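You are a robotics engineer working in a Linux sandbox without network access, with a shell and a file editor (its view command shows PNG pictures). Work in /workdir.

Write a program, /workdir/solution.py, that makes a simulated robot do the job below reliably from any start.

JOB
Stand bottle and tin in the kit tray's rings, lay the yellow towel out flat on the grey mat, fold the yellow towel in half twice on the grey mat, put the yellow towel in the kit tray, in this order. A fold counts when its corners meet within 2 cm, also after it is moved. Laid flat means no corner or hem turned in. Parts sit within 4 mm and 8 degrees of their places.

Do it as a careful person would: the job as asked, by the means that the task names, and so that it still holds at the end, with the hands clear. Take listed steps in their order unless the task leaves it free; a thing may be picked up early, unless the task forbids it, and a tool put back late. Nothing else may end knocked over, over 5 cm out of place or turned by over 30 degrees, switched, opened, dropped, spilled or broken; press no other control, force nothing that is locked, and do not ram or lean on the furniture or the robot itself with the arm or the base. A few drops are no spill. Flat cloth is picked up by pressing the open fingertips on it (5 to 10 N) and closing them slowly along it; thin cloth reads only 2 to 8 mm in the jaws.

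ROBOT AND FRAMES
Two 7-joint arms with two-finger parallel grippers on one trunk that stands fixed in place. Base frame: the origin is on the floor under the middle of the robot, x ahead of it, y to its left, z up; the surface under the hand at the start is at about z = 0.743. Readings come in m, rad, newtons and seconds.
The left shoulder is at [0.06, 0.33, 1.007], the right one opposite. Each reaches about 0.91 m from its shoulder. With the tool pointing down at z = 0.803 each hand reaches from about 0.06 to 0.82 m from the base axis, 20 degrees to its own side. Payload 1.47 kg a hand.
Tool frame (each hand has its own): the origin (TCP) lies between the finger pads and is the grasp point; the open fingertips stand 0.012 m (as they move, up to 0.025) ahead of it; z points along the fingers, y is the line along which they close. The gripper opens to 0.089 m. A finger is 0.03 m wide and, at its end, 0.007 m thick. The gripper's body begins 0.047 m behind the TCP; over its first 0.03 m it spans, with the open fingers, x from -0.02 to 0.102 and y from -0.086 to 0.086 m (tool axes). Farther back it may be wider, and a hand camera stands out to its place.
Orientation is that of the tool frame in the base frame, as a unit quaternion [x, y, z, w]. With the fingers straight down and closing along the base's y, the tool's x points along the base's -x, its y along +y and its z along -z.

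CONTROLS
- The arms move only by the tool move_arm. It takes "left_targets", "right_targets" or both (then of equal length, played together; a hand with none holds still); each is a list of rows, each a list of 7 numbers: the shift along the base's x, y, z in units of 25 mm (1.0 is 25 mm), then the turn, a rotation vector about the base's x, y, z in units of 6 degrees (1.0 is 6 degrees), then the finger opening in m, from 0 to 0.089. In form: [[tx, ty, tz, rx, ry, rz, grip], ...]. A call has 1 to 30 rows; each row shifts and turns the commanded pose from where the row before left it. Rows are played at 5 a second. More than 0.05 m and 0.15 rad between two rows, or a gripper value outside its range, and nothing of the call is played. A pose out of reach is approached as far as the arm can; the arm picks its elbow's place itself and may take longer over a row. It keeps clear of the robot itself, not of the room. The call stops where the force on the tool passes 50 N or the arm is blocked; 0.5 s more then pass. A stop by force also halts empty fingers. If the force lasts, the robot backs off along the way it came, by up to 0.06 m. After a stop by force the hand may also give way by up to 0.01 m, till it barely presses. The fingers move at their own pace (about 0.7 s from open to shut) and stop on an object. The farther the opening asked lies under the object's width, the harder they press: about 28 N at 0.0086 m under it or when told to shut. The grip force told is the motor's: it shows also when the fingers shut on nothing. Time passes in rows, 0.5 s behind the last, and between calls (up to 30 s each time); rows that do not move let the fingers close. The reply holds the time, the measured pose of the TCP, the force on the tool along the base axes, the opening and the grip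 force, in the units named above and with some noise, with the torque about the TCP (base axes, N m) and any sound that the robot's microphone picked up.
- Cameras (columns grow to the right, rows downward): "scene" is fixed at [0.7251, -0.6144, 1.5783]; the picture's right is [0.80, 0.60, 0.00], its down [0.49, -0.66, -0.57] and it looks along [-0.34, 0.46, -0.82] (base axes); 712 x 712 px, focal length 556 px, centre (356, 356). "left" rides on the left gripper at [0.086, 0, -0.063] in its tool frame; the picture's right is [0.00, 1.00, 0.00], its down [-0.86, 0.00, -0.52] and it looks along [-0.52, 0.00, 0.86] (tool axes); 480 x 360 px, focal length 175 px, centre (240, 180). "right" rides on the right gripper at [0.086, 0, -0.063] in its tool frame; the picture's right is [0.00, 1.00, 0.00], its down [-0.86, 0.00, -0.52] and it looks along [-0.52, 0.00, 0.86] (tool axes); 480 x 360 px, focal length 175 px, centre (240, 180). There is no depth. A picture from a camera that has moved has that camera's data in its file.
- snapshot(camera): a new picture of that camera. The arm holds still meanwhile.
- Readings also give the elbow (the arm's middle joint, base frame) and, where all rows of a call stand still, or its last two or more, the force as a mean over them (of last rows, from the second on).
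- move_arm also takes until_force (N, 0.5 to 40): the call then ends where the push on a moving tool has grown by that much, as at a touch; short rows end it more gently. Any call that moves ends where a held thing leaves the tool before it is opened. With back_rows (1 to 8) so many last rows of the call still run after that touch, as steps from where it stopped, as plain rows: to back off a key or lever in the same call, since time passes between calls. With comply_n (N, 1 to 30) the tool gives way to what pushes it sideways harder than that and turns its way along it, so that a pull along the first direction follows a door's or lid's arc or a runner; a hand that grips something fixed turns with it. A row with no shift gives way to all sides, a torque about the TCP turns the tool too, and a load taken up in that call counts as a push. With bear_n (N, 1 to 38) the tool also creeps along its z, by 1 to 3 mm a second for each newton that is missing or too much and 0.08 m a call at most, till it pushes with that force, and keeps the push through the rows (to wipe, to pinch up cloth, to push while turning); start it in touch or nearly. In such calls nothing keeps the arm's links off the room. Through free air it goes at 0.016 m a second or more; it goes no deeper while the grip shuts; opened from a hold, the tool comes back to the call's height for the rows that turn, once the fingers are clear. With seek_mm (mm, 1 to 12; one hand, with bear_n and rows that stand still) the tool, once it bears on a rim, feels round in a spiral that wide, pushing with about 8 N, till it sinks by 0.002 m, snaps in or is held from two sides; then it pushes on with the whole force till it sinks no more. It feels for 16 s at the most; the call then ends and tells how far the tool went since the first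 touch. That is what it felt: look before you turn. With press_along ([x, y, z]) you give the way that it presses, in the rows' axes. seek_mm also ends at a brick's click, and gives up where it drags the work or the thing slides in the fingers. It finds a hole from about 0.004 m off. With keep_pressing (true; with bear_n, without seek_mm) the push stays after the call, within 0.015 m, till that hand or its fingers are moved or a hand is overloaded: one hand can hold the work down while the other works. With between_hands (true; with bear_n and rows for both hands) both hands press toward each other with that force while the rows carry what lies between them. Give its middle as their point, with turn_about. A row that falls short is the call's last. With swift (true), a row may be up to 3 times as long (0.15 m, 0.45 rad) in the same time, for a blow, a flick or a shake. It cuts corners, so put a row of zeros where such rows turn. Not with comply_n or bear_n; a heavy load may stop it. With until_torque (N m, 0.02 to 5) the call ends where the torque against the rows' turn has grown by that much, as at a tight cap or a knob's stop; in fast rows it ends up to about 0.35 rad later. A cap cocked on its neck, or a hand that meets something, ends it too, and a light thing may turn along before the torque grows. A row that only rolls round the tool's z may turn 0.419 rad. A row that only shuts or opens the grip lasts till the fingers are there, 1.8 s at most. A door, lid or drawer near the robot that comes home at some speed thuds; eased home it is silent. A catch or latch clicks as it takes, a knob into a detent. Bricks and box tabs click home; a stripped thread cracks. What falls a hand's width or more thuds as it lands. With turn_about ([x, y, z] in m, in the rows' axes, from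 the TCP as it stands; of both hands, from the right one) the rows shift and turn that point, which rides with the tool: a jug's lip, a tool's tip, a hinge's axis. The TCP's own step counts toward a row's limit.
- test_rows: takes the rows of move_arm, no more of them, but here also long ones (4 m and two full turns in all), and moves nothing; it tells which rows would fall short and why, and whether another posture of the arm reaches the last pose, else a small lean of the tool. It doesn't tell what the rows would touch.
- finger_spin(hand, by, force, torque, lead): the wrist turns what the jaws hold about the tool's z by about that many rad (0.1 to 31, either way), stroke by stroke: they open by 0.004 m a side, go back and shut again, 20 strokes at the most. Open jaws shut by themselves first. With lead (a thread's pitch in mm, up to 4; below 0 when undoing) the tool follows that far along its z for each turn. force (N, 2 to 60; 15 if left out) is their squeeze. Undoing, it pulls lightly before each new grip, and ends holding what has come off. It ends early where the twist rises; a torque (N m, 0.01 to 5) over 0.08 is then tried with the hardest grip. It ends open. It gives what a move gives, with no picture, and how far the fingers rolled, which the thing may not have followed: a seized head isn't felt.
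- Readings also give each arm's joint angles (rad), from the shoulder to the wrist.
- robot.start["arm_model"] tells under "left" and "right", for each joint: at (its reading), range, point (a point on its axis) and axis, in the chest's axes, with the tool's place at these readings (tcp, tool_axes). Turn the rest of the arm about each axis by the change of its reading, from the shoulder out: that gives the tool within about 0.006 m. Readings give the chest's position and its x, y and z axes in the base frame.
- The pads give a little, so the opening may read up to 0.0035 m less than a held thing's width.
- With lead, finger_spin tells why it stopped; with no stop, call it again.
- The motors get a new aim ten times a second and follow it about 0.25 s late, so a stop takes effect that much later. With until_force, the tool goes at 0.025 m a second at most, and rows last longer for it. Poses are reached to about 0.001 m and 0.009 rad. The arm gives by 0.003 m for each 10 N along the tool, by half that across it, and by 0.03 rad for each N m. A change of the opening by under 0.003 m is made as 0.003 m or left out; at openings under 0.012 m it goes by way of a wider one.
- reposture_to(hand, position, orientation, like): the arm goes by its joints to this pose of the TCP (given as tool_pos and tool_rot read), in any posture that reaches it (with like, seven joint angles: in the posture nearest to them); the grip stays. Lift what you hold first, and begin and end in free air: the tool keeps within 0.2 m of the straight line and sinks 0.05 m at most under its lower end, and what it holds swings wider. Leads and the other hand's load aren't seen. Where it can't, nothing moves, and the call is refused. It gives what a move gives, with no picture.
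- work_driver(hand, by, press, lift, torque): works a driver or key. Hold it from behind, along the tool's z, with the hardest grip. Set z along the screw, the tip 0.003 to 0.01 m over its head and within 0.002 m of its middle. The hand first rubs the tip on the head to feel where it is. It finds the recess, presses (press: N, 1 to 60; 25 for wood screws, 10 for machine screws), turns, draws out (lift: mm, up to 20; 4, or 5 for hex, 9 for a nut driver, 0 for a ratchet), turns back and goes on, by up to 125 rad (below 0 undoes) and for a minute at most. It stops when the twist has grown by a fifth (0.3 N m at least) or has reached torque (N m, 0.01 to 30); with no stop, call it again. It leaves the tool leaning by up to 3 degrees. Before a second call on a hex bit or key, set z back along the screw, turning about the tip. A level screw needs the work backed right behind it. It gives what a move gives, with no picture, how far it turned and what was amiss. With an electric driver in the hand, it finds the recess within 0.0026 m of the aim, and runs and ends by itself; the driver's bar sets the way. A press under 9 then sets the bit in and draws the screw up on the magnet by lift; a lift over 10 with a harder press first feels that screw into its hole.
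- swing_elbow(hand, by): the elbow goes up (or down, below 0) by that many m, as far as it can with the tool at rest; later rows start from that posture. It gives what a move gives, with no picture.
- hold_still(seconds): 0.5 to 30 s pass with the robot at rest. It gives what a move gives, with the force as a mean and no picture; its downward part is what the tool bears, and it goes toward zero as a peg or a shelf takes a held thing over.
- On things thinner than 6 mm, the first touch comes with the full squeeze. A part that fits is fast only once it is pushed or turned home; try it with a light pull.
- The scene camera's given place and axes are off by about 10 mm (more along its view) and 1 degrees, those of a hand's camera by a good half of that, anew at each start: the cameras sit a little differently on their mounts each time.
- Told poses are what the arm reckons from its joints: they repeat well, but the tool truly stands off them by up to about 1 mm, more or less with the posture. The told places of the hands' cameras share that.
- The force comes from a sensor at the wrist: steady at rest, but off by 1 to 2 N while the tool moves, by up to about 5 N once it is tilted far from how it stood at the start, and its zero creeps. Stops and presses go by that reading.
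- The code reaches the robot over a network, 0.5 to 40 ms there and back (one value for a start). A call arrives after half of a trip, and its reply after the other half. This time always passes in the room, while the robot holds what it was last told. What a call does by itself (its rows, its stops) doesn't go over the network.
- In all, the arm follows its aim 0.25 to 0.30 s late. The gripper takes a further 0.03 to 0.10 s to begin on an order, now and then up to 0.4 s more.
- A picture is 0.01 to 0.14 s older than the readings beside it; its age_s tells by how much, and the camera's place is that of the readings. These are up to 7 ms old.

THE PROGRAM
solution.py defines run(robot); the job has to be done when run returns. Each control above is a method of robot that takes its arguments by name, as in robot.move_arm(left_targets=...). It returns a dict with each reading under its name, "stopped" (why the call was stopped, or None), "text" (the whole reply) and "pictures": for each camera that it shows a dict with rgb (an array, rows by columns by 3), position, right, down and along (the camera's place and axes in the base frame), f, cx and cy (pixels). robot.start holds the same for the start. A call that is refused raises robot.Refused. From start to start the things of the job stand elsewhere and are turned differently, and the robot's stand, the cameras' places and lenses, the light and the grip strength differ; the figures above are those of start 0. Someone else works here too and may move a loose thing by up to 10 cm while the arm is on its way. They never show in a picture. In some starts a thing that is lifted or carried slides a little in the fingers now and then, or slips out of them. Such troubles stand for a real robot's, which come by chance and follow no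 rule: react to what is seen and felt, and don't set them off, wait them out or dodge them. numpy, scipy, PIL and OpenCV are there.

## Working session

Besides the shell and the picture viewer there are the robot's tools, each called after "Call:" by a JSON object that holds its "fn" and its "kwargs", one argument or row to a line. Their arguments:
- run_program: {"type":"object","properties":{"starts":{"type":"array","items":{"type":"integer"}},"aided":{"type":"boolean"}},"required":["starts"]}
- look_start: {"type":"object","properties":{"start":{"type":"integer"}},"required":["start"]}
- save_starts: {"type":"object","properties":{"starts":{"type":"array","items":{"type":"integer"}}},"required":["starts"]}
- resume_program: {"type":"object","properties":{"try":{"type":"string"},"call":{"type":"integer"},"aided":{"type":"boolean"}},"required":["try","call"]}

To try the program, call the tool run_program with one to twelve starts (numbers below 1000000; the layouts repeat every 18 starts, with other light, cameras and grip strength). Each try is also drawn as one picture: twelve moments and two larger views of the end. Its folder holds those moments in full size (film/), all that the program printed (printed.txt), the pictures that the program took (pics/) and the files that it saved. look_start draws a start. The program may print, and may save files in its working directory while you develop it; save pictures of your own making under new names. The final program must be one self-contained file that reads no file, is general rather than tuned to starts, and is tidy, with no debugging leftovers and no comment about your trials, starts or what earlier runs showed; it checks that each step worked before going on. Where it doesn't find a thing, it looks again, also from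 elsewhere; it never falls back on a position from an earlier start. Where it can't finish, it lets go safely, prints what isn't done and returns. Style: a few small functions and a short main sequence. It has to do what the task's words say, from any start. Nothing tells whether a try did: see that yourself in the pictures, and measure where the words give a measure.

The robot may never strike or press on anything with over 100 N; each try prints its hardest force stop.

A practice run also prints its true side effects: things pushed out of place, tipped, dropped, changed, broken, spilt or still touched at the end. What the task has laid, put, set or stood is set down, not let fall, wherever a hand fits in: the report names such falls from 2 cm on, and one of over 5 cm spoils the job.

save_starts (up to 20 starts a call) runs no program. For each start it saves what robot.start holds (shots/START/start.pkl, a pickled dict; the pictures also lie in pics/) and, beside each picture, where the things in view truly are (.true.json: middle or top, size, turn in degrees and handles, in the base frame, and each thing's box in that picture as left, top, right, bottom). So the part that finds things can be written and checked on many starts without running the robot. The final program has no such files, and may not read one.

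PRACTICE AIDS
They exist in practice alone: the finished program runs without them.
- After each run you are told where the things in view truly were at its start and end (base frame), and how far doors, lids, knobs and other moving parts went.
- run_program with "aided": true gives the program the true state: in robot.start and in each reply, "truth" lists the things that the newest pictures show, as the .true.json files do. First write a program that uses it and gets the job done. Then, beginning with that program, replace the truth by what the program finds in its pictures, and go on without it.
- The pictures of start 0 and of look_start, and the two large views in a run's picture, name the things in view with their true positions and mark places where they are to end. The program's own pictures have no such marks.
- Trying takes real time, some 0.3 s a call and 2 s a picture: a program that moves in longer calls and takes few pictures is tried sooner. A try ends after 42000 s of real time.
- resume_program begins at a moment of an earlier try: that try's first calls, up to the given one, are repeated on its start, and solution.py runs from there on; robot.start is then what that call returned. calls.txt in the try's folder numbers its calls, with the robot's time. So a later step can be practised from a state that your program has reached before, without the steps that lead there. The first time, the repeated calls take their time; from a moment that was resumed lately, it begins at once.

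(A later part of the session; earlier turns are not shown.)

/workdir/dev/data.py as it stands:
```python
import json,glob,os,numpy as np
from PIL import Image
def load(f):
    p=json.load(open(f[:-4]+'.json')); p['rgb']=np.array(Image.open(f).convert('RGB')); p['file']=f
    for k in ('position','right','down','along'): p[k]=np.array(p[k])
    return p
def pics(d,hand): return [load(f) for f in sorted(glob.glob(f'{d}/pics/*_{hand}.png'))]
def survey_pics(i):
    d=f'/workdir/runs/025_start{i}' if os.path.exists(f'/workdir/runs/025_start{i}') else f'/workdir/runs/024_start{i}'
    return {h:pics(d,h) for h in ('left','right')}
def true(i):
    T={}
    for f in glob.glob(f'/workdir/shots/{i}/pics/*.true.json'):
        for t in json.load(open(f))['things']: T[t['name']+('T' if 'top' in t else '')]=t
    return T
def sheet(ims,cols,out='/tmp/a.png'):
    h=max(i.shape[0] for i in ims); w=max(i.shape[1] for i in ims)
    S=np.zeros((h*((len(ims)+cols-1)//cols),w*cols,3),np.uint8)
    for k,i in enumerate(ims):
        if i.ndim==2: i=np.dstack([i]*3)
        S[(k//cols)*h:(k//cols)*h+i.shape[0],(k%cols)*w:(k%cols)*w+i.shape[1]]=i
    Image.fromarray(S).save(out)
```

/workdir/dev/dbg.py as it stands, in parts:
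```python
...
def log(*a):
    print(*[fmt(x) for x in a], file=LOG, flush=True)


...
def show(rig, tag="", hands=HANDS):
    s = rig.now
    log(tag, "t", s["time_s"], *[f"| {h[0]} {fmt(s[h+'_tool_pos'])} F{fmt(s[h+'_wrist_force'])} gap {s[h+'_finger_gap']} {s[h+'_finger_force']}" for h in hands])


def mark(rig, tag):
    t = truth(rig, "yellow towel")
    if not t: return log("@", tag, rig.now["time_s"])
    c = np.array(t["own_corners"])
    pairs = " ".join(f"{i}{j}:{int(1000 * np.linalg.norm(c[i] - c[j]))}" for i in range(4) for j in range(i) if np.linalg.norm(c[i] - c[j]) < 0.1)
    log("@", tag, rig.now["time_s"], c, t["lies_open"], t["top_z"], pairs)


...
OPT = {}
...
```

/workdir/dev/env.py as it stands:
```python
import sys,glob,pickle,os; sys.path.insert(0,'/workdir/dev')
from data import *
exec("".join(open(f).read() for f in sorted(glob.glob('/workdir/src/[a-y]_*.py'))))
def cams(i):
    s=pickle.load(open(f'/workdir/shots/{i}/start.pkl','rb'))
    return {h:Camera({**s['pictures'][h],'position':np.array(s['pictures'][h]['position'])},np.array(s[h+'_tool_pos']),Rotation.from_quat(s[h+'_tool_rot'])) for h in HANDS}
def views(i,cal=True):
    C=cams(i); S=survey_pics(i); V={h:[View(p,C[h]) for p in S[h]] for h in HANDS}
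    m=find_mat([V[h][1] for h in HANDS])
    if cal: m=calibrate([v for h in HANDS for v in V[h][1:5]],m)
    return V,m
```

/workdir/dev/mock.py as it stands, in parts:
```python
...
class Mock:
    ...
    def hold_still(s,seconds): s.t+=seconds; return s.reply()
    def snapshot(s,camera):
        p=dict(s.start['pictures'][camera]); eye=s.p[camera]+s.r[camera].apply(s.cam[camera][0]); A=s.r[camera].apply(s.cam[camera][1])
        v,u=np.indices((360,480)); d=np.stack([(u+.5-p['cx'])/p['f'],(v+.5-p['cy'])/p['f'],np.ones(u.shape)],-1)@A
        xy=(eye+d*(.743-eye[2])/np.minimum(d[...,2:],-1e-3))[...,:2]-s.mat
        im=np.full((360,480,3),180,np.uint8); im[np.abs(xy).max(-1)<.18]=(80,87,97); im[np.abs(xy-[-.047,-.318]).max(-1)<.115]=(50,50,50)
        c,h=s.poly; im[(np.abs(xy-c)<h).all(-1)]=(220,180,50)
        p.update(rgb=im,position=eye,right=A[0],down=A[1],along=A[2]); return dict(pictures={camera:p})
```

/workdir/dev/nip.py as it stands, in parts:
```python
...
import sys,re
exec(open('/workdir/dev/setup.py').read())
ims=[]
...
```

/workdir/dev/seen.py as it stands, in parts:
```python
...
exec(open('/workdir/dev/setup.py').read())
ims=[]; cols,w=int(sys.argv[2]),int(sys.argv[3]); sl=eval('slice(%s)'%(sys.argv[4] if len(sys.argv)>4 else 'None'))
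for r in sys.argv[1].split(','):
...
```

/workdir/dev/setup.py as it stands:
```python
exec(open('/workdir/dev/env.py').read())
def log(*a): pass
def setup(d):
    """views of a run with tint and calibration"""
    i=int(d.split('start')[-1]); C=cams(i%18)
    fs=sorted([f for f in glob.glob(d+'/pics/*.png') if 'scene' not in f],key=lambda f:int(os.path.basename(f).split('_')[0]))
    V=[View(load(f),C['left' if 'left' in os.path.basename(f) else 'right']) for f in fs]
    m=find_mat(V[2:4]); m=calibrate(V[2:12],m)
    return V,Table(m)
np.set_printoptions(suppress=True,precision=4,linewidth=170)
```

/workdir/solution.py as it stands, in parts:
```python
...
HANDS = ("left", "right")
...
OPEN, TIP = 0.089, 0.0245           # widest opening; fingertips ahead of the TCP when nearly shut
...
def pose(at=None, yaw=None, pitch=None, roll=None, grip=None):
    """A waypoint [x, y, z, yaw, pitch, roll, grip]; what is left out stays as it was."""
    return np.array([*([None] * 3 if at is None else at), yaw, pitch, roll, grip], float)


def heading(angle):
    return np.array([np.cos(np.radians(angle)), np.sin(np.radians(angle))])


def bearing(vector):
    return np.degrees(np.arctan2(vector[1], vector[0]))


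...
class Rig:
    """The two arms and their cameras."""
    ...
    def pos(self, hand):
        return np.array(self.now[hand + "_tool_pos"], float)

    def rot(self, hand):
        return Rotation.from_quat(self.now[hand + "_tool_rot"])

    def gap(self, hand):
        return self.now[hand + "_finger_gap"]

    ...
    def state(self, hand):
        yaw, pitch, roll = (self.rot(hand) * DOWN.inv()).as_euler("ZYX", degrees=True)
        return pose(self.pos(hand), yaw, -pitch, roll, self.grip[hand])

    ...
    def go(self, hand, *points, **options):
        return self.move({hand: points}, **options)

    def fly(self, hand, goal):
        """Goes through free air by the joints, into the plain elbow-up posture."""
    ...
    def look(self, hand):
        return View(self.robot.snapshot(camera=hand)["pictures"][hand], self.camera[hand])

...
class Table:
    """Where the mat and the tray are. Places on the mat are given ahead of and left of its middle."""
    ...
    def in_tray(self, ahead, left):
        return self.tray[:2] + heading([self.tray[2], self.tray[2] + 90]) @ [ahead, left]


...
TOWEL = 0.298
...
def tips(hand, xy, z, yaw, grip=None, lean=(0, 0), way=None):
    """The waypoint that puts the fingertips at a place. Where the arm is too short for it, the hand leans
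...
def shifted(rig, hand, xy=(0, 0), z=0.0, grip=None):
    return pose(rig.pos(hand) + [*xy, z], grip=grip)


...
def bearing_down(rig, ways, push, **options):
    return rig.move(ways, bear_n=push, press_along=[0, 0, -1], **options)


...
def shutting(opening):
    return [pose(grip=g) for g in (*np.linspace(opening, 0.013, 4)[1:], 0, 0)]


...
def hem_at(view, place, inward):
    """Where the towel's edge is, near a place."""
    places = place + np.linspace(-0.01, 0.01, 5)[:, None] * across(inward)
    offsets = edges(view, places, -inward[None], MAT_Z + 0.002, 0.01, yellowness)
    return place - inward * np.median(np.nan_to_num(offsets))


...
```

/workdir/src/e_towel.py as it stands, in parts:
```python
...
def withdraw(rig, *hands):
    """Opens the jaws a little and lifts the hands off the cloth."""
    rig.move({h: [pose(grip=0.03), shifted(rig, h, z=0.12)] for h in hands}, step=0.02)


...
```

```bash
cd /workdir; cat dev/mx.sh dev/xa.py dev/kn.py; sed -n 1,200p src/c_things.py | head -90; awk '$0 ~ /^(29[0-9]|30[0-9])/' runs/073_start28/calls.txt | cut -c1-150
```

```text
#!/bin/bash
cd /workdir; (cat src/[a-y]_*.py dev/dbg.py dev/ex.py dev/kn.py; echo "STAMP = $(date +%s)"; cat dev/$1.py) > solution.py; python3 -m py_compile solution.py; date
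OVER = (0.04, 0.018, 12); PARAM = [(-1, dict(left=(90, 0.013, 0.036), right=(90, 0.013, 0.036))), (1, dict(left=(90, 0.010, 0.044), right=(90, 0.010, 0.044)))]
def run(robot):
    rig = resume(robot); known0(rig)
    table = Table(np.array([0.395, -0.095, 0.0]))
    rig.move({h: [shifted(rig, h, [0, 0], 0.12)] for h in HANDS})
    for forward, par in PARAM:
        c = np.array(truth(rig, "yellow towel")["own_corners"])[:, :2]
        c = c[np.argsort(-forward * c[:, 0])[:2]]; c = dict(zip(HANDS, c[np.argsort(-c[:, 1])]))
        way = forward * table.axes[:, 0]
        chord = bearing(c["left"] - c["right"])
        spots, yaws, gs = {}, {}, {}
        for h in HANDS:
            phi, a, g = par[h]
            hem = -SIDE[h] * heading(chord); side = forward * across(heading(chord))
            d = hem * np.cos(np.radians(phi)) + side * np.sin(np.radians(phi))
            n = side * np.cos(np.radians(phi)) - hem * np.sin(np.radians(phi))
            yaw = nearest_turn(bearing(d) - 90, 180 * SIDE[h] + 80, 180)
            spots[h] = (c[h] + (a + g / 2) * d + 0.014 * np.cos(np.radians(2 * phi)) * n, yaw, 0, d)
            yaws[h] = yaw - chord; gs[h] = g
        def at(z): return {h: [tips(spots[h][0], z, spots[h][1], 0, gs[h])] for h in HANDS}
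        rig.move(at(0.87)); rig.move(at(0.748), step=0.02); press(rig, HANDS, 7)
        rig.move({h: [shifted(rig, h, spots[h][3] * (gs[h] - g) / 2, grip=g) for g in (*np.linspace(gs[h], 0.013, 4)[1:], 0, 0)] for h in HANDS}, bear_n=7)
        log("gaps", [rig.gap(h) for h in HANDS]); mark(rig, "pinched")
        if not has_cloth(rig, *HANDS): return
        hold = Hold(rig, yaws, dict.fromkeys(HANDS, 0))
        path = draping(table.middle + way * (TOWEL / 2 - 0.075), way, 0.26)
        hold.carry([(hold.middle - 0.03 * way, 0.85), (hold.middle - 0.1 * way, 1.0), (path[0][0], 1.05)], 90)
        hold.width -= 0.007
        hold.pull_taut(path[0][0], 1.05)
        mark(rig, "hanging")
        end = path[-1][0]
        hold.carry(path[:-2] + [(end + 0.005 * way, MAT_Z + OVER[0])], step=0.025)
        hold.carry([(end - OVER[1] * way, MAT_Z + 0.004)], step=0.012)
        mark(rig, "laid")
        rig.move({h: [shifted(rig, h, way * 0, 0.003, grip=0.03), shifted(rig, h, way * 0, 0.04), shifted(rig, h, way * 0.012, 0.04, grip=0)] for h in HANDS}, step=0.02)
        rig.look("right"); mark(rig, "open")
        c = np.array(truth(rig, "yellow towel")["own_corners"])[:, :2]
        c = c[np.argsort(-forward * c[:, 0])[:2]]; c = dict(zip(HANDS, c[np.argsort(-c[:, 1])]))
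        rig.move({h: [tips(c[h] - 0.004 * way - [0, SIDE[h] * 0.02], z, rig.state(h)[3]) for z in (0.78, 0.748)] for h in HANDS}, step=0.015)
        press(rig, HANDS, 4); rig.look("right")
        rig.move({h: [shifted(rig, h, way * 0.07)] for h in HANDS}, bear_n=4, press_along=[0, 0, -1], step=0.01)
        rig.look("right"); mark(rig, "ironed")
        rig.move({h: [shifted(rig, h, [0, 0], 0.12)] for h in HANDS}, step=0.02)
        rig.look("right")
        mark(rig, "free")
KNOWN = {'057_start3': ([[0.00388, 0.00347, 0.00041, -0.00899, -0.00295, 2e-05], [-0.00852, -0.00257, 0.00153, 0.00121, -0.00254, -0.00428]], [0.59509, -0.14374, 0.14412], [0.5481, -0.4617, 0.0]), '057_start0': ([[0.00069, 0.0043, 0.002, 0.00079, 0.00484, 0.00099], [0.00622, 0.00082, 0.01262, 0.00667, -0.00205, 0.00811]], [0.39552, -0.09478, 0.11822], [0.3485, -0.4128, 0.0]), '057_start7': ([[0.00741, -0.0018, -0.00345, -0.00837, -0.00856, 0.00603], [0.00035, 0.00171, -0.00047, 0.00194, -0.00421, -0.0011]], [0.49456, 0.00391, 0.07701], [0.4476, -0.3141, 0.0]), '057_start9': ([[-0.00446, 0.00252, -0.00486, 0.00412, -0.00432, -0.00033], [0.00103, -0.00068, -0.0051, 0.0057, -0.00068, 0.01207]], [0.49457, 0.05591, 0.00948], [0.4476, -0.2621, 0.0]), '069_start13': ([[0.00192, -0.0026, 0.00223, -0.00243, -0.01669, 0.00596], [0.00197, -0.00604, 0.00292, 0.01246, -0.0026, -0.00548]], [0.5945, -0.0944, 0.14075], [0.5475, -0.4124, 0.0]), '069_start1': ([[-0.00232, 0.00861, -0.00227, -0.00222, -0.00013, -0.00918], [-0.00113, -0.00085, -0.0035, -0.00777, 0.00032, -0.01095]], [0.4449, -0.04508, 0.07387], [0.3979, -0.3631, 0.0])}
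# ---------------------------------------------------------------- the table

class Table:
    """Where the mat and the tray are. Places on the mat are given ahead of and left of its middle."""

    def __init__(self, mat):
        self.middle, self.turn = mat[:2], mat[2]
        self.axes = heading([self.turn, self.turn + 90])
        self.tray, self.obstacles = None, None

    def at(self, ahead, left):
        return self.middle + self.axes @ [ahead, left]

    def local(self, xy):
        return (np.asarray(xy) - self.middle) @ self.axes

    def in_tray(self, ahead, left):
        return self.tray[:2] + heading([self.tray[2], self.tray[2] + 90]) @ [ahead, left]


def survey(rig):
    """Finds the mat, and uses its edges to correct the poses of both hands' cameras."""
    for x, y in ((0.56, 0.25), (0.48, 0.2), (0.66, 0.2)):
        views = [rig.look_from(h, [x, y * SIDE[h], 1.17], -30) for h in HANDS]
        mat = find_mat(views)
        if mat is not None:
            break
    else:
        raise Trouble("the mat was not found")
    for hand, other in (HANDS, HANDS[::-1]):
        rig.park(other)
        side = SIDE[hand]
        views.append(rig.look_from(hand, [mat[0] - 0.03, mat[1] + 0.04 * side, 1.10], -20))
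        for yaw in (90, 180, 270):
            rig.go(hand, pose([mat[0], mat[1] + 0.05 * side, 0.92], yaw * side, 0))
            views.append(rig.look(hand))
    return Table(calibrate(views, mat))


def locate_tray(rig, table):
    rig.park("left")
    for ahead, left in ((-0.03, -0.3), (0.07, -0.3), (-0.07, -0.38), (0.0, -0.2)):
        table.tray = find_tray(rig.look_from("right", [*table.at(ahead, left), 1.13]))
        if table.tray is not None:
            log("tray", table.tray, tray_truth(rig))
            return
    raise Trouble("the tray was not found")


# ---------------------------------------------------------------- bottle and tin

def distance(hand, xy):
    return np.linalg.norm(np.asarray(xy) - SHOULDER[hand][:2])


def hand_for(xy):
    return "right" if distance("right", xy) < max(0.70, distance("left", xy) - 0.05) else "left"


def outward(hand, xy):
    """The yaw at which the hand's camera points away from its shoulder."""
    return 180 * SIDE[hand] + bearing(xy - SHOULDER[hand][:2])


def grasp_for(hand, *places):
    """The yaw and pitch with which the hand reaches all these places."""
    far = max(places, key=lambda xy: distance(hand, xy))
    pitch = -np.interp(distance(hand, far), [0.68, 0.75, 0.80, 0.84, 0.87], [0, 15, 30, 45, 62])
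    return (outward(hand, far), pitch) if pitch < -4 else (180 * SIDE[hand], 0)


def holding(xy, z, grasp, grip=None):
    """The waypoint at which the front of the pads is at that place and height."""
    return pose(np.array([*xy, z]) - turned(*grasp).apply([0, 0, 0.012]), *grasp, 0, grip)


def obstacles_in(view, table, thing):
    """Places taken up by the towel and by the other of the two things."""
    plan = Plan([0.6, 0.15], 0.9, 0.01)
    places = [plan.xy[has(yellowness, view.colours(plan.xy, 0.75))], [[9.0, 9.0]]]
    other = TIN if thing is BOTTLE else BOTTLE
    place = find_thing(view, table, other)
    if place is not None:
        margin = other.width / 2 + (0.06 if other is BOTTLE else 0)
        places += [place + margin * heading(np.arange(0, 360, 20)).T, [place]]
    return np.concatenate(places)


def locate(rig, table, thing, near):
    """Looks for a thing, first where it is expected and then all over the table, and last from straight above.
290 415.9 s move_arm
291 422.6 s move_arm
292 423.9 s move_arm
293 426.3 s move_arm
294 427.3 s move_arm
295 429.9 s reposture_to
296 432.1 s move_arm
297 434.3 s reposture_to
298 435.1 s move_arm
299 435.2 s snapshot
300 435.3 s snapshot
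301 437.1 s reposture_to
302 437.9 s move_arm
303 439.9 s reposture_to
304 440.7 s move_arm
305 442.3 s move_arm
306 444.4 s move_arm
307 445.8 s move_arm
308 453.0 s move_arm
309 454.8 s move_arm
```

```bash
cd /workdir; cat dev/ex.py | head -40; cat dev/known.py; awk '$2>376 && $2<404' runs/073_start28/calls.txt | tr '\n' ';'; ls runs/073_start28/pics | grep png | sed -n '60,100p' | tr '\n' ' '
```

```text
def resume(robot, yaws=None):
    s = dict(robot.hold_still(seconds=0.5))
    s["pictures"] = {h: robot.snapshot(camera=h)["pictures"][h] for h in HANDS}
    s["truth"] = []
    robot.start = s
    rig = Rig(robot)
    for h in HANDS:
        rig.yaw[h] = np.degrees(s[h + "_joint angles"][6]) * SIDE[h] + 180 * SIDE[h]
        rig.grip[h] = min(OPEN, rig.gap(h)) if rig.gap(h) > 0.012 else 0.0
    return rig


def corners(rig, tag=""):
    t = truth(rig, "yellow towel")
    c = np.array(t["own_corners"])
    pairs = {f"{i}{j}": int(1000 * np.linalg.norm(c[i] - c[j])) for i in range(4) for j in range(i) if np.linalg.norm(c[i] - c[j]) < 0.1}
    print(tag, fmt(c), t["lies_open"], t["top_z"], pairs)
    return c


def say(rig, tag="", hands=HANDS):
    s = rig.now
    print(tag, "t", s["time_s"], *[f"| {h[0]} {fmt(s[h+'_tool_pos'])} F{fmt(s[h+'_wrist_force'])} gap {s[h+'_finger_gap']} {s[h+'_finger_force']}" for h in hands])


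def tip_pose(xy, z, yaw, pitch=0.0, grip=None, roll=0.0):
    return pose(np.array([*xy, z]) - turned(yaw, pitch, roll).apply([0, 0, TIP]), yaw, pitch, roll, grip)


def still(rig, grips, **options):
    rig.now = rig.robot.move_arm(**{h + "_targets": [[0] * 6 + [float(g)] for g in gs] for h, gs in grips.items()}, **options)
    for h, gs in grips.items():
        rig.grip[h] = gs[-1]


def up(dx=0, dy=0, dz=0):
    return np.array([dx, dy, dz, 0, 0, 0, 0.0])

"""known.py runs... : writes dev/kn.py with calibration of runs"""
import sys,re
exec(open('/workdir/dev/env.py').read())
try: exec(open('/workdir/dev/kn.py').read())
except Exception: KNOWN={}
for run in sys.argv[1:]:
    d=f'/workdir/runs/{run}'; i=int(run.split('start')[1])
    s=pickle.load(open(f'/workdir/shots/{i%18}/start.pkl','rb'))
    S={h:pics(d,h) for h in HANDS}
    C={h:Camera(S[h][0],np.array(s[h+'_tool_pos']),Rotation.from_quat(s[h+'_tool_rot'])) for h in HANDS}
    V={h:[View(p,C[h]) for p in S[h][1:6]] for h in HANDS}
    m=calibrate(V['left']+V['right'],find_mat([V[h][0] for h in HANDS]))
    KNOWN[run]=([C[h].error.round(5).tolist() for h in HANDS],m.round(5).tolist(),[round(float(m[0])-.047,4),round(float(m[1])-.318,4),0.0])
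    print(run,KNOWN[run][1])
open('/workdir/dev/kn.py','w').write('KNOWN = '+repr(KNOWN)+'\n')
258 377.9 s reposture_to;259 379.3 s move_arm;260 379.3 s snapshot;261 379.5 s snapshot;262 381.9 s reposture_to;263 382.8 s move_arm;264 384.0 s reposture_to;265 384.8 s move_arm;266 384.8 s snapshot;267 384.9 s snapshot;268 386.5 s reposture_to;269 387.8 s move_arm;270 387.9 s snapshot;271 389.1 s move_arm;272 391.3 s move_arm;273 392.9 s move_arm;274 393.0 s snapshot;275 397.6 s move_arm;276 400.0 s move_arm;277 401.5 s reposture_to;278 402.8 s move_arm;279 402.9 s snapshot;280 403.1 s snapshot;182_left.png 183_scene.png 195_right.png 221_left.png 222_scene.png 238_left.png 239_scene.png 259_left.png 260_scene.png 265_left.png 269_left.png 273_right.png 277_left.png 278_right.png 289_left.png 290_scene.png 295_right.png 296_scene.png 299_right.png 303_right.png 308_right.png 309_scene.png 312_right.png 313_scene.png 329_left.png 330_scene.png 341_right.png 376_left.png 377_scene.png 388_left.png 412_left.png 413_scene.png 428_left.png 429_scene.png 440_left.png 457_left.png 458_scene.png 473_left.png 474_scene.png 493_left.png 494_scene.png 
```

```bash
cd /workdir; cat > dev/known.py <<'E'
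"""known.py runs... : writes dev/kn.py with calibration of runs"""
exec(open('/workdir/dev/setup.py').read())
KNOWN={}
try: exec(open('/workdir/dev/kn.py').read())
except Exception: pass
KNOWN={k:v for k,v in KNOWN.items() if k>'073'}
for run in sys.argv[1:]:
    V,T=setup(f'/workdir/runs/{run}')
    C={h:next(v.camera for v in V if h in os.path.basename(v.picture['file'])) for h in HANDS}
    KNOWN[run]=({h:(C[h].error.round(5).tolist(),C[h].tint.round(4).tolist()) for h in HANDS},[*T.middle.round(5).tolist(),round(float(T.turn),3)])
    print(run,KNOWN[run][1])
open('/workdir/dev/kn.py','w').write('KNOWN = '+repr(KNOWN)+'\n')
E
python3 dev/known.py 073_start28 073_start35 073_start20 073_start34
cat > dev/ex.py <<'E'


def resume(robot, name):
    s = dict(robot.start)
    s.setdefault("truth", [])
    s["pictures"] = {h: robot.snapshot(camera=h)["pictures"][h] for h in HANDS}
    robot.start = s
    rig = Rig(robot)
    cams, mat = KNOWN[name]
    for h in HANDS:
        rig.grip[h] = min(OPEN, rig.gap(h)) if rig.gap(h) > 0.012 else 0.0
        rig.camera[h].error, rig.camera[h].tint = np.array(cams[h][0]), np.float32(cams[h][1])
    OPT.update(limit=s["time_s"] + 400, out=0.007)
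    return rig, Table(np.array(mat))


def pat(rig, hand, xy, yaw, slide=(0, 0), push=3):
    rig.go(hand, tips(hand, xy, 0.775, yaw, 0.013), step=0.03)
    rig.go(hand, tips(hand, xy, 0.742, yaw), until_force=push, step=0.005)
    if np.any(slide):
        bearing_down(rig, {hand: [pose(), shifted(rig, hand, slide)]}, push, step=0.005)
    rig.go(hand, shifted(rig, hand, z=0.03), step=0.02)
E
cat > dev/r1.py <<'E'
def run(robot):
    rig, table = resume(robot, "073_start28")
    table.tray = np.array([.4981, -.3632, 0.0])
    way, bite, opening = heading(rig.state("right")[3] - 90), 0.022, 0.031
    yaw, lean = bearing(way) + 90, 6 * way
    right = (rig.pos("right") + rig.rot("right").apply([0, 0, TIP]))[:2]
    inner = hem_at(rig.look("right"), right, way) + bite * way
    log("way", way, right, inner)
    rig.fly("left", pose([0.40, 0.0, 0.80], -35, 0, 0, OPEN))
    def see(tag):
        show(rig, tag, ["right"]); mark(rig, tag); rig.look("left"); rig.look("right")
    see("before")
    rig.go("right", tips("right", inner - way * opening / 2, 0.77, yaw, opening, lean=lean), step=0.02)
    rig.go("right", tips("right", inner - way * opening / 2, 0.742, yaw, lean=lean), until_force=2, step=0.004)
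    see("touch")
    rig.go("right", *[shifted(rig, "right", way * (opening - p[6]) / 2, 0, p[6]) for p in shutting(opening)])
    see("nip")
    end, along = table.in_tray(0, bite - TOWEL / 4), heading(table.tray[2] + 90)
    path = ((inner - 0.01 * way, 0.77), (inner - 0.05 * way, 0.795), (end + 0.17 * along, 0.795),
            (end + 0.05 * along, 0.79), (end + 0.02 * along, 0.765), (end, 0.753))
    pts = [tips("right", xy, z, table.tray[2] + 180) for xy, z in path]
    rig.go("right", *pts[:2], step=0.02); see("lifted")
    rig.go("right", *pts[2:4], step=0.02)
    rig.go("left", pose([0.40, 0.0, 0.83]), pose([0.36, -0.24, 0.83])); see("over")
    rig.go("right", *pts[4:], step=0.02); see("down")
    rig.go("right", pose(grip=0.03), pose()); see("open")
    rig.go("right", shifted(rig, "right", z=0.05), step=0.02); see("up")
    for dx, dy in ((-0.04, 0.032), (-0.04, 0.05), (0.0, 0.032), (-0.055, 0.02)):
        pat(rig, "right", table.in_tray(dx, dy - TOWEL / 4), 180); see("pat")
E
cat > dev/mx.sh <<'E'
#!/bin/bash
cd /workdir; (cat src/[a-y]_*.py dev/dbg.py dev/ex.py dev/kn.py; echo; cat dev/$1.py) > solution.py; python3 -m py_compile solution.py; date
E
cp solution.py sol_073.py; cp -r src src_073; dev/mx.sh r1
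```

```text
073_start28 [0.54453, -0.04481, -0.037]
073_start35 [0.49543, -0.09463, 0.119]
073_start20 [0.54588, 0.00659, 0.37]
073_start34 [0.44485, -0.04466, -0.017]
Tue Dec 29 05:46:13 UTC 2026
```

Call:
{"fn": "resume_program", "kwargs": {
  "try": "073_start28",
  "call": 269,
  "aided": true
}}

```text
start 28: the program ran to its end; ended at 427 s after 62 calls; force stops 0; side effects: none; picture: runs/074_start28/film.png
truly, at the start (base frame, m): polish bottle middle [0.806, 0.181, 0.801], turned 40.0 degrees; wax tin middle [0.611, 0.387, 0.76], turned -168.0 degrees; yellow towel middle [0.473, 0.28, 0.757], its own corners [[0.391, 0.377, 0.746], [0.456, 0.328, 0.744], [0.424, 0.145, 0.777], [0.585, 0.224, 0.741]], 32% lying open; grey mat top [0.545, -0.045, 0.743], turned -90.0 degrees; kit tray top [0.498, -0.363, 0.744], turned -90.0 degrees; kit tray middle [0.53, -0.363, 0.757], turned -90.0 degrees
truly, at the end (base frame, m): polish bottle middle [0.644, -0.408, 0.805], turned 41.0 degrees; wax tin middle [0.644, -0.307, 0.764], turned -168.0 degrees; yellow towel middle [0.496, -0.355, 0.747], its own corners [[0.42, -0.291, 0.748], [0.426, -0.288, 0.745], [0.426, -0.285, 0.746], [0.424, -0.286, 0.748]], 26% lying open; grey mat top [0.545, -0.045, 0.743], turned -90.0 degrees; kit tray top [0.498, -0.363, 0.744], turned -90.0 degrees; kit tray middle [0.531, -0.363, 0.757], turned -90.0 degrees
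```

```bash
cd /workdir; cat runs/074_start28/log.txt; cat > dev/obs.py <<'E'
"""obs.py dir cam cols x0 x1 y0 y1 scale [slice]"""
import sys
exec(open('/workdir/dev/env.py').read())
d=glob.glob('/workdir/runs/'+sys.argv[1]+'*')[0]; x0,x1,y0,y1=map(int,sys.argv[4:8]); k=float(sys.argv[8]); sl=eval('slice(%s)'%(sys.argv[9] if len(sys.argv)>9 else 'None'))
ims=[]
for p in pics(d,sys.argv[2])[sl]:
    im=cv2.resize(p['rgb'][y0:y1,x0:x1],None,fx=k,fy=k,interpolation=cv2.INTER_CUBIC); cv2.putText(im,os.path.basename(p['file'])[:5],(3,14),0,0.5,(255,0,255)); ims.append(im)
sheet(ims,int(sys.argv[3]))
E
python3 dev/obs.py 074 left 4 150 440 40 240 1.5 1,None
```

```text
way [.006 1.] [.5087 -.159] [.5089 -.1313]
before t 392.3 | r [.5087 -.1615 .8442] F[-.2 . -.1] gap 0.0308 0.0
@ before 392.3 [[.436 -.009 .748] [.439 -.018 .744] [.438 -.011 .745] [.438 -.009 .746]] .26 .758 10:10 20:4 21:7 30:2 31:9 32:2
touch t 396.0 | r [.5079 -.1493 .7698] F[-.1 . 1.] gap 0.0308 0.0
@ touch 396.0 [[.436 -.009 .748] [.439 -.018 .744] [.438 -.011 .745] [.438 -.009 .746]] .26 .758 10:10 20:4 21:7 30:2 31:9 32:2
nip t 397.8 | r [.5088 -.1353 .7709] F[-.1 -2.2 2.5] gap 0.008 13.3
@ nip 397.8 [[.436 -.01 .747] [.438 -.018 .744] [.438 -.01 .744] [.438 -.008 .746]] .24 .764 10:8 20:3 21:7 30:3 31:10 32:2
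lifted t 399.5 | r [.5076 -.1802 .8183] F[-.3 .1 -.5] gap 0.0056 6.3
@ lifted 399.5 [[.431 -.069 .748] [.436 -.072 .744] [.436 -.066 .745] [.435 -.067 .747]] .22 .808 10:7 20:6 21:6 30:4 31:5 32:2
over t 404.7 | r [.4982 -.365 .8147] F[-.2 .2 -.1] gap 0.0056 6.7
@ over 404.7 [[.418 -.256 .755] [.424 -.257 .745] [.424 -.254 .753] [.421 -.255 .754]] .21 .804 10:11 20:6 21:8 30:3 31:9 32:3
down t 406.8 | r [.4984 -.4153 .7786] F[.1 2.2 2.6] gap 0.0048 27.4
@ down 406.8 [[.42 -.291 .749] [.426 -.288 .745] [.426 -.285 .746] [.424 -.286 .748]] .24 .771 10:7 20:9 21:3 30:6 31:4 32:3
open t 408.2 | r [.4982 -.4158 .7772] F[-.1 -.1 -.1] gap 0.0296 0.0
@ open 408.2 [[.42 -.291 .748] [.426 -.288 .745] [.426 -.285 .746] [.424 -.286 .748]] .26 .761 10:7 20:8 21:3 30:6 31:4 32:3
up t 409.5 | r [.4978 -.4152 .8275] F[-.5 .2 -.1] gap 0.0296 0.0
@ up 409.5 [[.42 -.291 .748] [.426 -.288 .745] [.426 -.285 .746] [.424 -.286 .748]] .26 .761 10:7 20:8 21:3 30:6 31:4 32:3
pat t 413.9 | r [.458 -.406 .8043] F[. -.1 -.2] gap 0.0128 0.1
@ pat 413.9 [[.42 -.291 .748] [.426 -.288 .745] [.426 -.285 .746] [.424 -.286 .748]] .26 .761 10:7 20:8 21:3 30:6 31:4 32:3
pat t 417.9 | r [.4586 -.3871 .8033] F[-.1 . .2] gap 0.0128 0.0
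@ pat 417.9 [[.42 -.291 .748] [.426 -.288 .745] [.426 -.285 .746] [.424 -.286 .748]] .26 .761 10:7 20:8 21:3 30:6 31:4 32:3
pat t 422.2 | r [.4983 -.4058 .804] F[-.2 .1 .2] gap 0.0128 0.0
@ pat 422.2 [[.42 -.291 .748] [.426 -.288 .745] [.426 -.285 .746] [.424 -.286 .748]] .26 .76 10:7 20:8 21:3 30:6 31:4 32:3
pat t 426.5 | r [.443 -.4189 .8042] F[-.2 .2 -.2] gap 0.0128 0.1
@ pat 426.5 [[.42 -.291 .748] [.426 -.288 .745] [.426 -.285 .746] [.424 -.286 .748]] .26 .76 10:7 20:8 21:3 30:6 31:4 32:3
```

View /tmp/a.png

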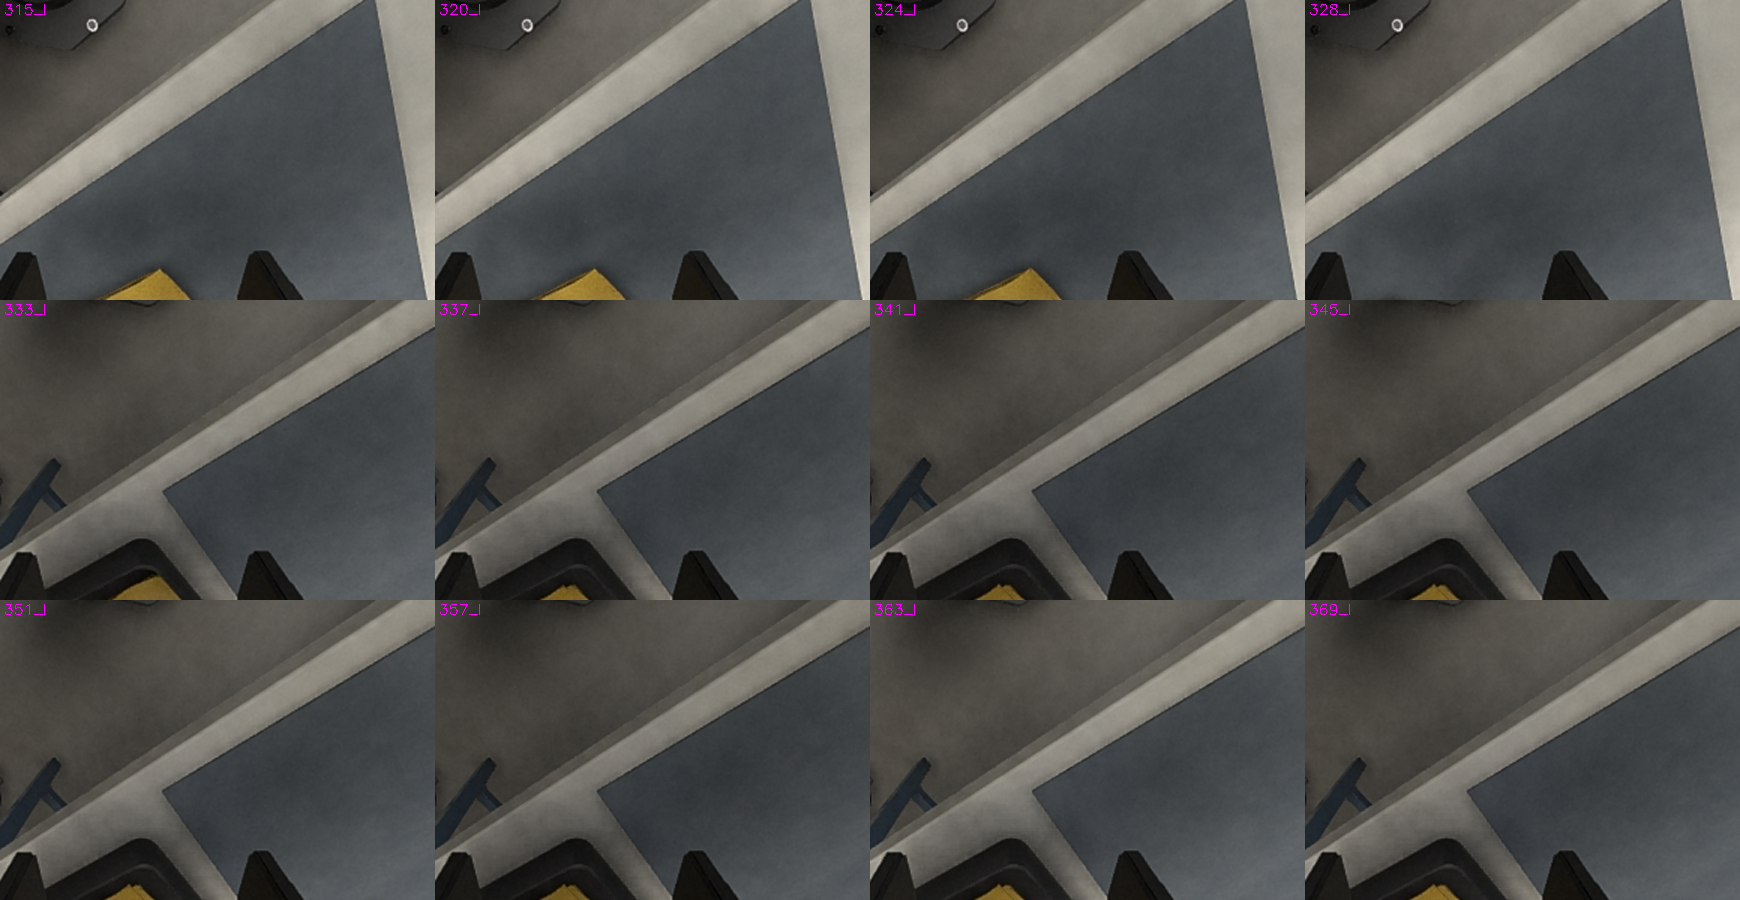

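```bash
cd /workdir; cat > dev/r1.py <<'E'
def run(robot):
    rig, table = resume(robot, "073_start28")
    table.tray = np.array([.4981, -.3632, 0.0])
    way, bite, opening = heading(rig.state("right")[3] - 90), 0.022, 0.031
    yaw, lean = bearing(way) + 90, 6 * way
    right = (rig.pos("right") + rig.rot("right").apply([0, 0, TIP]))[:2]
    inner = hem_at(rig.look("right"), right, way) + bite * way
    def see(tag):
        show(rig, tag, ["right"]); mark(rig, tag); rig.look("right")
    rig.go("right", tips("right", inner - way * opening / 2, 0.77, yaw, opening, lean=lean), step=0.02)
    rig.go("right", tips("right", inner - way * opening / 2, 0.742, yaw, lean=lean), until_force=2, step=0.004)
    rig.go("right", *[shifted(rig, "right", way * (opening - p[6]) / 2, 0, p[6]) for p in shutting(opening)])
    see("nip")
    end, along = table.in_tray(0, bite - TOWEL / 4), heading(table.tray[2] + 90)
    path = ((inner - 0.01 * way, 0.77), (inner - 0.05 * way, 0.795), (end + 0.17 * along, 0.795),
            (end + 0.05 * along, 0.79), (end + 0.02 * along, 0.765), (end, 0.753))
    pts = [tips("right", xy, z, table.tray[2] + 180) for xy, z in path]
    rig.go("right", *pts, step=0.02); see("down")
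    withdraw(rig, "right"); see("up")
    for dx, dy in ((-0.04, 0.032), (-0.04, 0.05)):
        pat(rig, "right", table.in_tray(dx, dy - TOWEL / 4), 180); see("pat")
E
dev/mx.sh r1
```

```text
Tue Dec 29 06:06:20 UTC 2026
```

Call:
{"fn": "resume_program", "kwargs": {
  "try": "073_start28",
  "call": 269,
  "aided": true
}}

```text
start 28: the program ran to its end; ended at 409 s after 24 calls; force stops 0; side effects: none; picture: runs/075_start28/film.png
truly, at the start (base frame, m): polish bottle middle [0.806, 0.181, 0.801], turned 40.0 degrees; wax tin middle [0.611, 0.387, 0.76], turned -168.0 degrees; yellow towel middle [0.473, 0.28, 0.757], its own corners [[0.391, 0.377, 0.746], [0.456, 0.328, 0.744], [0.424, 0.145, 0.777], [0.585, 0.224, 0.741]], 32% lying open; grey mat top [0.545, -0.045, 0.743], turned -90.0 degrees; kit tray top [0.498, -0.363, 0.744], turned -90.0 degrees; kit tray middle [0.53, -0.363, 0.757], turned -90.0 degrees
truly, at the end (base frame, m): polish bottle middle [0.644, -0.408, 0.805], turned 41.0 degrees; wax tin middle [0.644, -0.307, 0.764], turned -168.0 degrees; yellow towel middle [0.497, -0.352, 0.747], its own corners [[0.424, -0.281, 0.75], [0.428, -0.285, 0.745], [0.428, -0.281, 0.746], [0.427, -0.281, 0.748]], 25% lying open; grey mat top [0.545, -0.045, 0.743], turned -90.0 degrees; kit tray top [0.498, -0.363, 0.744], turned -90.0 degrees; kit tray middle [0.531, -0.363, 0.757], turned -90.0 degrees
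```

```bash
cd /workdir; cat runs/075_start28/log.txt
```

```text
nip t 393.7 | r [.5097 -.1354 .771] F[.4 -2.6 2.7] gap 0.0048 27.6
@ nip 393.7 [[.436 -.009 .747] [.438 -.018 .744] [.438 -.01 .744] [.438 -.008 .746]] .24 .764 10:9 20:3 21:7 30:2 31:10 32:2
down t 398.4 | r [.4974 -.4139 .7764] F[-.3 .8 .4] gap 0.0044 27.9
@ down 398.4 [[.425 -.28 .75] [.428 -.285 .745] [.428 -.281 .746] [.427 -.281 .748]] .24 .767 10:7 20:5 21:4 30:3 31:5 32:2
up t 400.8 | r [.4973 -.4136 .8959] F[-.1 .1 -.5] gap 0.0296 0.0
@ up 400.8 [[.425 -.28 .75] [.428 -.285 .745] [.428 -.281 .746] [.427 -.281 .748]] .25 .759 10:7 20:5 21:4 30:3 31:5 32:2
pat t 405.4 | r [.4581 -.4062 .8056] F[-.3 .3 -.2] gap 0.0124 0.1
@ pat 405.4 [[.424 -.281 .75] [.428 -.285 .745] [.428 -.281 .746] [.427 -.281 .748]] .25 .758 10:7 20:5 21:4 30:3 31:5 32:2
pat t 409.4 | r [.4578 -.3869 .8038] F[-.4 .1 .1] gap 0.0124 0.0
@ pat 409.4 [[.424 -.281 .75] [.428 -.285 .745] [.428 -.281 .746] [.427 -.281 .748]] .25 .759 10:7 20:5 21:4 30:3 31:5 32:2
```

```bash
cd /workdir; cat > dev/r1.py <<'E'
def run(robot):
    rig, table = resume(robot, "073_start28")
    table.tray = np.array([.4981, -.3632, 0.0])
    way, bite, opening = heading(rig.state("right")[3] - 90), 0.022, 0.031
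    yaw, lean = bearing(way) + 90, 6 * way
    right = (rig.pos("right") + rig.rot("right").apply([0, 0, TIP]))[:2]
    inner = hem_at(rig.look("right"), right, way) + bite * way
    rig.fly("left", pose([0.40, 0.0, 0.80], -35, 0, 0, OPEN))
    def see(tag):
        show(rig, tag, ["right"]); mark(rig, tag); rig.look("left"); rig.look("right")
    see("before")
    rig.go("right", tips("right", inner - way * opening / 2, 0.77, yaw, opening, lean=lean), step=0.02)
    rig.go("right", tips("right", inner - way * opening / 2, 0.742, yaw, lean=lean), until_force=2, step=0.004)
    see("touch")
    rig.go("right", *[shifted(rig, "right", way * (opening - p[6]) / 2, 0, p[6]) for p in shutting(opening)])
    see("nip"); log(rig.now["text"][:600])
    for i in range(3):
        rig.now = robot.hold_still(seconds=0.5); show(rig, "still", ["right"])
    for i in range(2):
        rig.go("right", pose(grip=0)); show(rig, "shut", ["right"])
    end, along = table.in_tray(0, bite - TOWEL / 4), heading(table.tray[2] + 90)
    path = ((inner - 0.01 * way, 0.77), (inner - 0.05 * way, 0.795), (end + 0.17 * along, 0.795),
            (end + 0.05 * along, 0.79), (end + 0.02 * along, 0.765), (end, 0.753))
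    pts = [tips("right", xy, z, table.tray[2] + 180) for xy, z in path]
    for p in pts:
        rig.go("right", p, step=0.02); show(rig, "go", ["right"]); mark(rig, "go")
    withdraw(rig, "right"); see("up")
E
dev/mx.sh r1
```

```text
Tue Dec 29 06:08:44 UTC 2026
```

Call:
{"fn": "resume_program", "kwargs": {
  "try": "073_start28",
  "call": 269,
  "aided": true
}}

```text
start 28: the program ran to its end; ended at 413 s after 38 calls; force stops 0; side effects: none; picture: runs/076_start28/film.png
truly, at the start (base frame, m): polish bottle middle [0.806, 0.181, 0.801], turned 40.0 degrees; wax tin middle [0.611, 0.387, 0.76], turned -168.0 degrees; yellow towel middle [0.473, 0.28, 0.757], its own corners [[0.391, 0.377, 0.746], [0.456, 0.328, 0.744], [0.424, 0.145, 0.777], [0.585, 0.224, 0.741]], 32% lying open; grey mat top [0.545, -0.045, 0.743], turned -90.0 degrees; kit tray top [0.498, -0.363, 0.744], turned -90.0 degrees; kit tray middle [0.53, -0.363, 0.757], turned -90.0 degrees
truly, at the end (base frame, m): polish bottle middle [0.644, -0.408, 0.805], turned 41.0 degrees; wax tin middle [0.644, -0.307, 0.764], turned -168.0 degrees; yellow towel middle [0.495, -0.355, 0.748], its own corners [[0.417, -0.296, 0.749], [0.426, -0.288, 0.745], [0.426, -0.284, 0.746], [0.423, -0.285, 0.749]], 26% lying open; grey mat top [0.545, -0.045, 0.743], turned -90.0 degrees; kit tray top [0.498, -0.363, 0.744], turned -90.0 degrees; kit tray middle [0.531, -0.363, 0.757], turned -90.0 degrees
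```

```bash
cd /workdir; cat runs/076_start28/log.txt | sed -E 's/\[\[.*\]\]//'
```

```text
before t 392.3 | r [.5086 -.1615 .8442] F[-.1 .1 -.1] gap 0.0308 0.1
@ before 392.3  .26 .758 10:10 20:4 21:7 30:2 31:9 32:2
touch t 396.0 | r [.509 -.1485 .7697] F[.1 -.1 1.1] gap 0.0308 0.1
@ touch 396.0  .26 .758 10:10 20:4 21:7 30:2 31:9 32:2
nip t 397.8 | r [.5104 -.1355 .7711] F[.3 -2.6 3.2] gap 0.008 10.9
@ nip 397.8  .25 .764 10:9 20:5 21:9 30:3 31:10 32:3
time_s: 397.8
left_tool_pos: [0.4001, 0.0001, 0.8003]
left_tool_rot: [0.301, 0.954, 0.0, 0.001]
left_wrist_force: [0.0, -0.5, 0.3]
left_ft_torque: [0.08, 0.01, 0.02]
left_finger_gap: 0.0888
left_finger_force: 0.0
left_joint angles: [0.333, 0.304, 0.438, 2.22, -0.209, 0.653, -2.831]
left_elbow: [0.178, 0.265, 1.2721]
right_tool_pos: [0.5104, -0.1355, 0.7711]
right_tool_rot: [0.999, -0.002, 0.003, -0.054]
right_wrist_force: [0.3, -2.6, 3.2]
right_ft_torque: [-0.06, 0.0, 0.01]
right_finger_gap: 0.008
right_finger_force: 10.9
right_joint angles: [0.606, 0.38, -0.22, 2.196, 0.344, 0.553, 0.115]
rig
still t 398.9 | r [.5104 -.1354 .7711] F[.3 -2.7 3.1] gap 0.008 11.3
still t 400.0 | r [.5104 -.1354 .7711] F[.2 -2.7 3.1] gap 0.008 11.4
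still t 401.0 | r [.5104 -.1354 .7711] F[.2 -2.6 3.1] gap 0.008 11.6
shut t 401.8 | r [.5104 -.1354 .7711] F[.3 -2.5 3.1] gap 0.008 11.3
shut t 402.6 | r [.5104 -.1354 .7711] F[.2 -2.6 3.1] gap 0.008 11.9
go t 403.6 | r [.5072 -.1395 .7929] F[-.4 .4 -.1] gap 0.0072 9.4
@ go 403.6  .24 .783 10:9 20:12 21:8 30:12 31:9 32:3
go t 404.9 | r [.5086 -.1812 .8192] F[-.4 .3 .1] gap 0.0068 8.7
@ go 404.9  .23 .809 10:10 20:12 21:7 30:12 31:8 32:3
go t 406.4 | r [.4983 -.2459 .8196] F[-.3 . -.1] gap 0.0068 9.0
@ go 406.4  .23 .809 10:10 20:13 21:7 30:13 31:8 32:3
go t 408.2 | r [.4984 -.3658 .8145] F[-.5 . -.3] gap 0.0068 8.8
@ go 408.2  .21 .804 10:12 20:10 21:9 30:9 31:11 32:3
go t 409.3 | r [.4981 -.3958 .7892] F[-.1 . -.4] gap 0.0068 9.4
@ go 409.3  .24 .781 10:11 20:13 21:5 30:10 31:6 32:3
go t 410.3 | r [.4986 -.4153 .7778] F[-.1 .5 .5] gap 0.0072 9.2
@ go 410.3  .24 .773 10:12 20:15 21:4 30:12 31:5 32:4
up t 412.8 | r [.4984 -.4156 .8978] F[-.6 -.1 -.5] gap 0.03 0.0
@ up 412.8  .26 .764 10:12 20:15 21:4 30:12 31:5 32:4
```

```bash
cd /workdir; python3 - <<'E'
exec(open('/workdir/dev/env.py').read())
ims=[]
for run,cam,idx,box,k in (('074','right',[4,5],(180,300,130,250),3.4),('075','right',[2,3],(180,300,130,250),3.4),('076','right',[4],(180,300,130,250),3.4),('076','left',[3],(150,420,200,360),1.5)):
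    P=pics(glob.glob(f'runs/{run}*')[0],cam)
    for i in idx:
        x0,x1,y0,y1=box; p=P[i]
        im=cv2.resize(p['rgb'][y0:y1,x0:x1],None,fx=k,fy=k,interpolation=cv2.INTER_CUBIC); im=(255*(im/255.)**0.7).astype(np.uint8); cv2.putText(im,run+' '+os.path.basename(p['file'])[:5],(3,14),0,0.5,(255,0,255)); ims.append(im)
sheet(ims,3)
E
```

```text
(no output)
```

View /tmp/a.png

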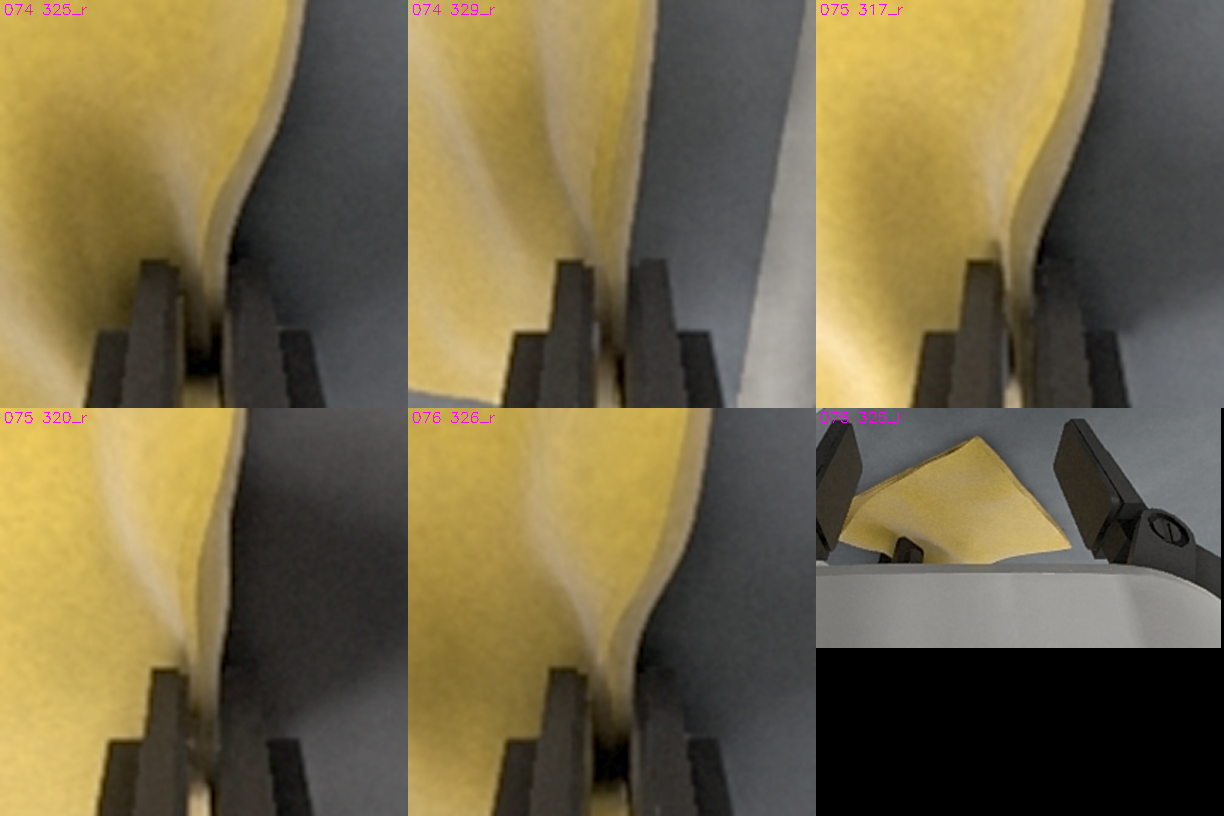

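```bash
cd /workdir; cat > dev/r1.py <<'E'
import os
VAR = [dict(bite=.022, feed=.006), dict(bite=.025, feed=.006), dict(bite=.019, feed=.006), dict(bite=.022, feed=.012), dict(bite=.025, feed=.012), dict(bite=.019, feed=0)]
def run(robot):
    rig, table = resume(robot, "073_start28")
    try: n = len([d for d in os.listdir("/workdir/runs") if d[:3] >= "077"])
    except Exception: n = os.urandom(1)[0]
    P = VAR[n % len(VAR)]; log(n, P)
    table.tray = np.array([.4981, -.3632, 0.0])
    way, bite, opening = heading(rig.state("right")[3] - 90), P["bite"], P["bite"] + 0.009
    yaw, lean = bearing(way) + 90, 6 * way
    right = (rig.pos("right") + rig.rot("right").apply([0, 0, TIP]))[:2]
    inner = hem_at(rig.look("right"), right, way) + bite * way
    def see(tag):
        show(rig, tag, ["right"]); mark(rig, tag)
    rig.go("right", tips("right", inner - way * opening / 2, 0.77, yaw, opening, lean=lean), step=0.02)
    rig.go("right", tips("right", inner - way * opening / 2, 0.742, yaw, lean=lean), until_force=2, step=0.004)
    rig.go("right", *[shifted(rig, "right", way * ((opening - p[6]) / 2 + P["feed"] * f), 0, p[6]) for p, f in zip(shutting(opening), (.2, .5, .9, 1, 1))])
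    see("nip"); rig.look("right")
    rig.go("right", tips("right", inner - 0.01 * way, 0.77, 180), step=0.02); see("lift")
    rig.go("right", tips("right", inner - 0.02 * way, 0.753, 180), step=0.02)
    withdraw(rig, "right"); see("up")
E
cat > dev/rl.sh <<'E'
#!/bin/bash
for d in /workdir/runs/*; do b=$(basename $d); if [[ ${b:0:3} > $1 ]]; then echo "== $b"; sed -E 's/\[\[.*\]\]//; s/^@ [a-z]+ [0-9.]+//; s/ t [0-9.]+ \| r//' $d/log.txt | paste -sd' ' | sed -E 's/ (nip|lift|up|again|down|pat) /\n  \1 /g'; fi; done
E
chmod +x dev/rl.sh; dev/mx.sh r1
```

```text
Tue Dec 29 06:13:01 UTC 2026
```

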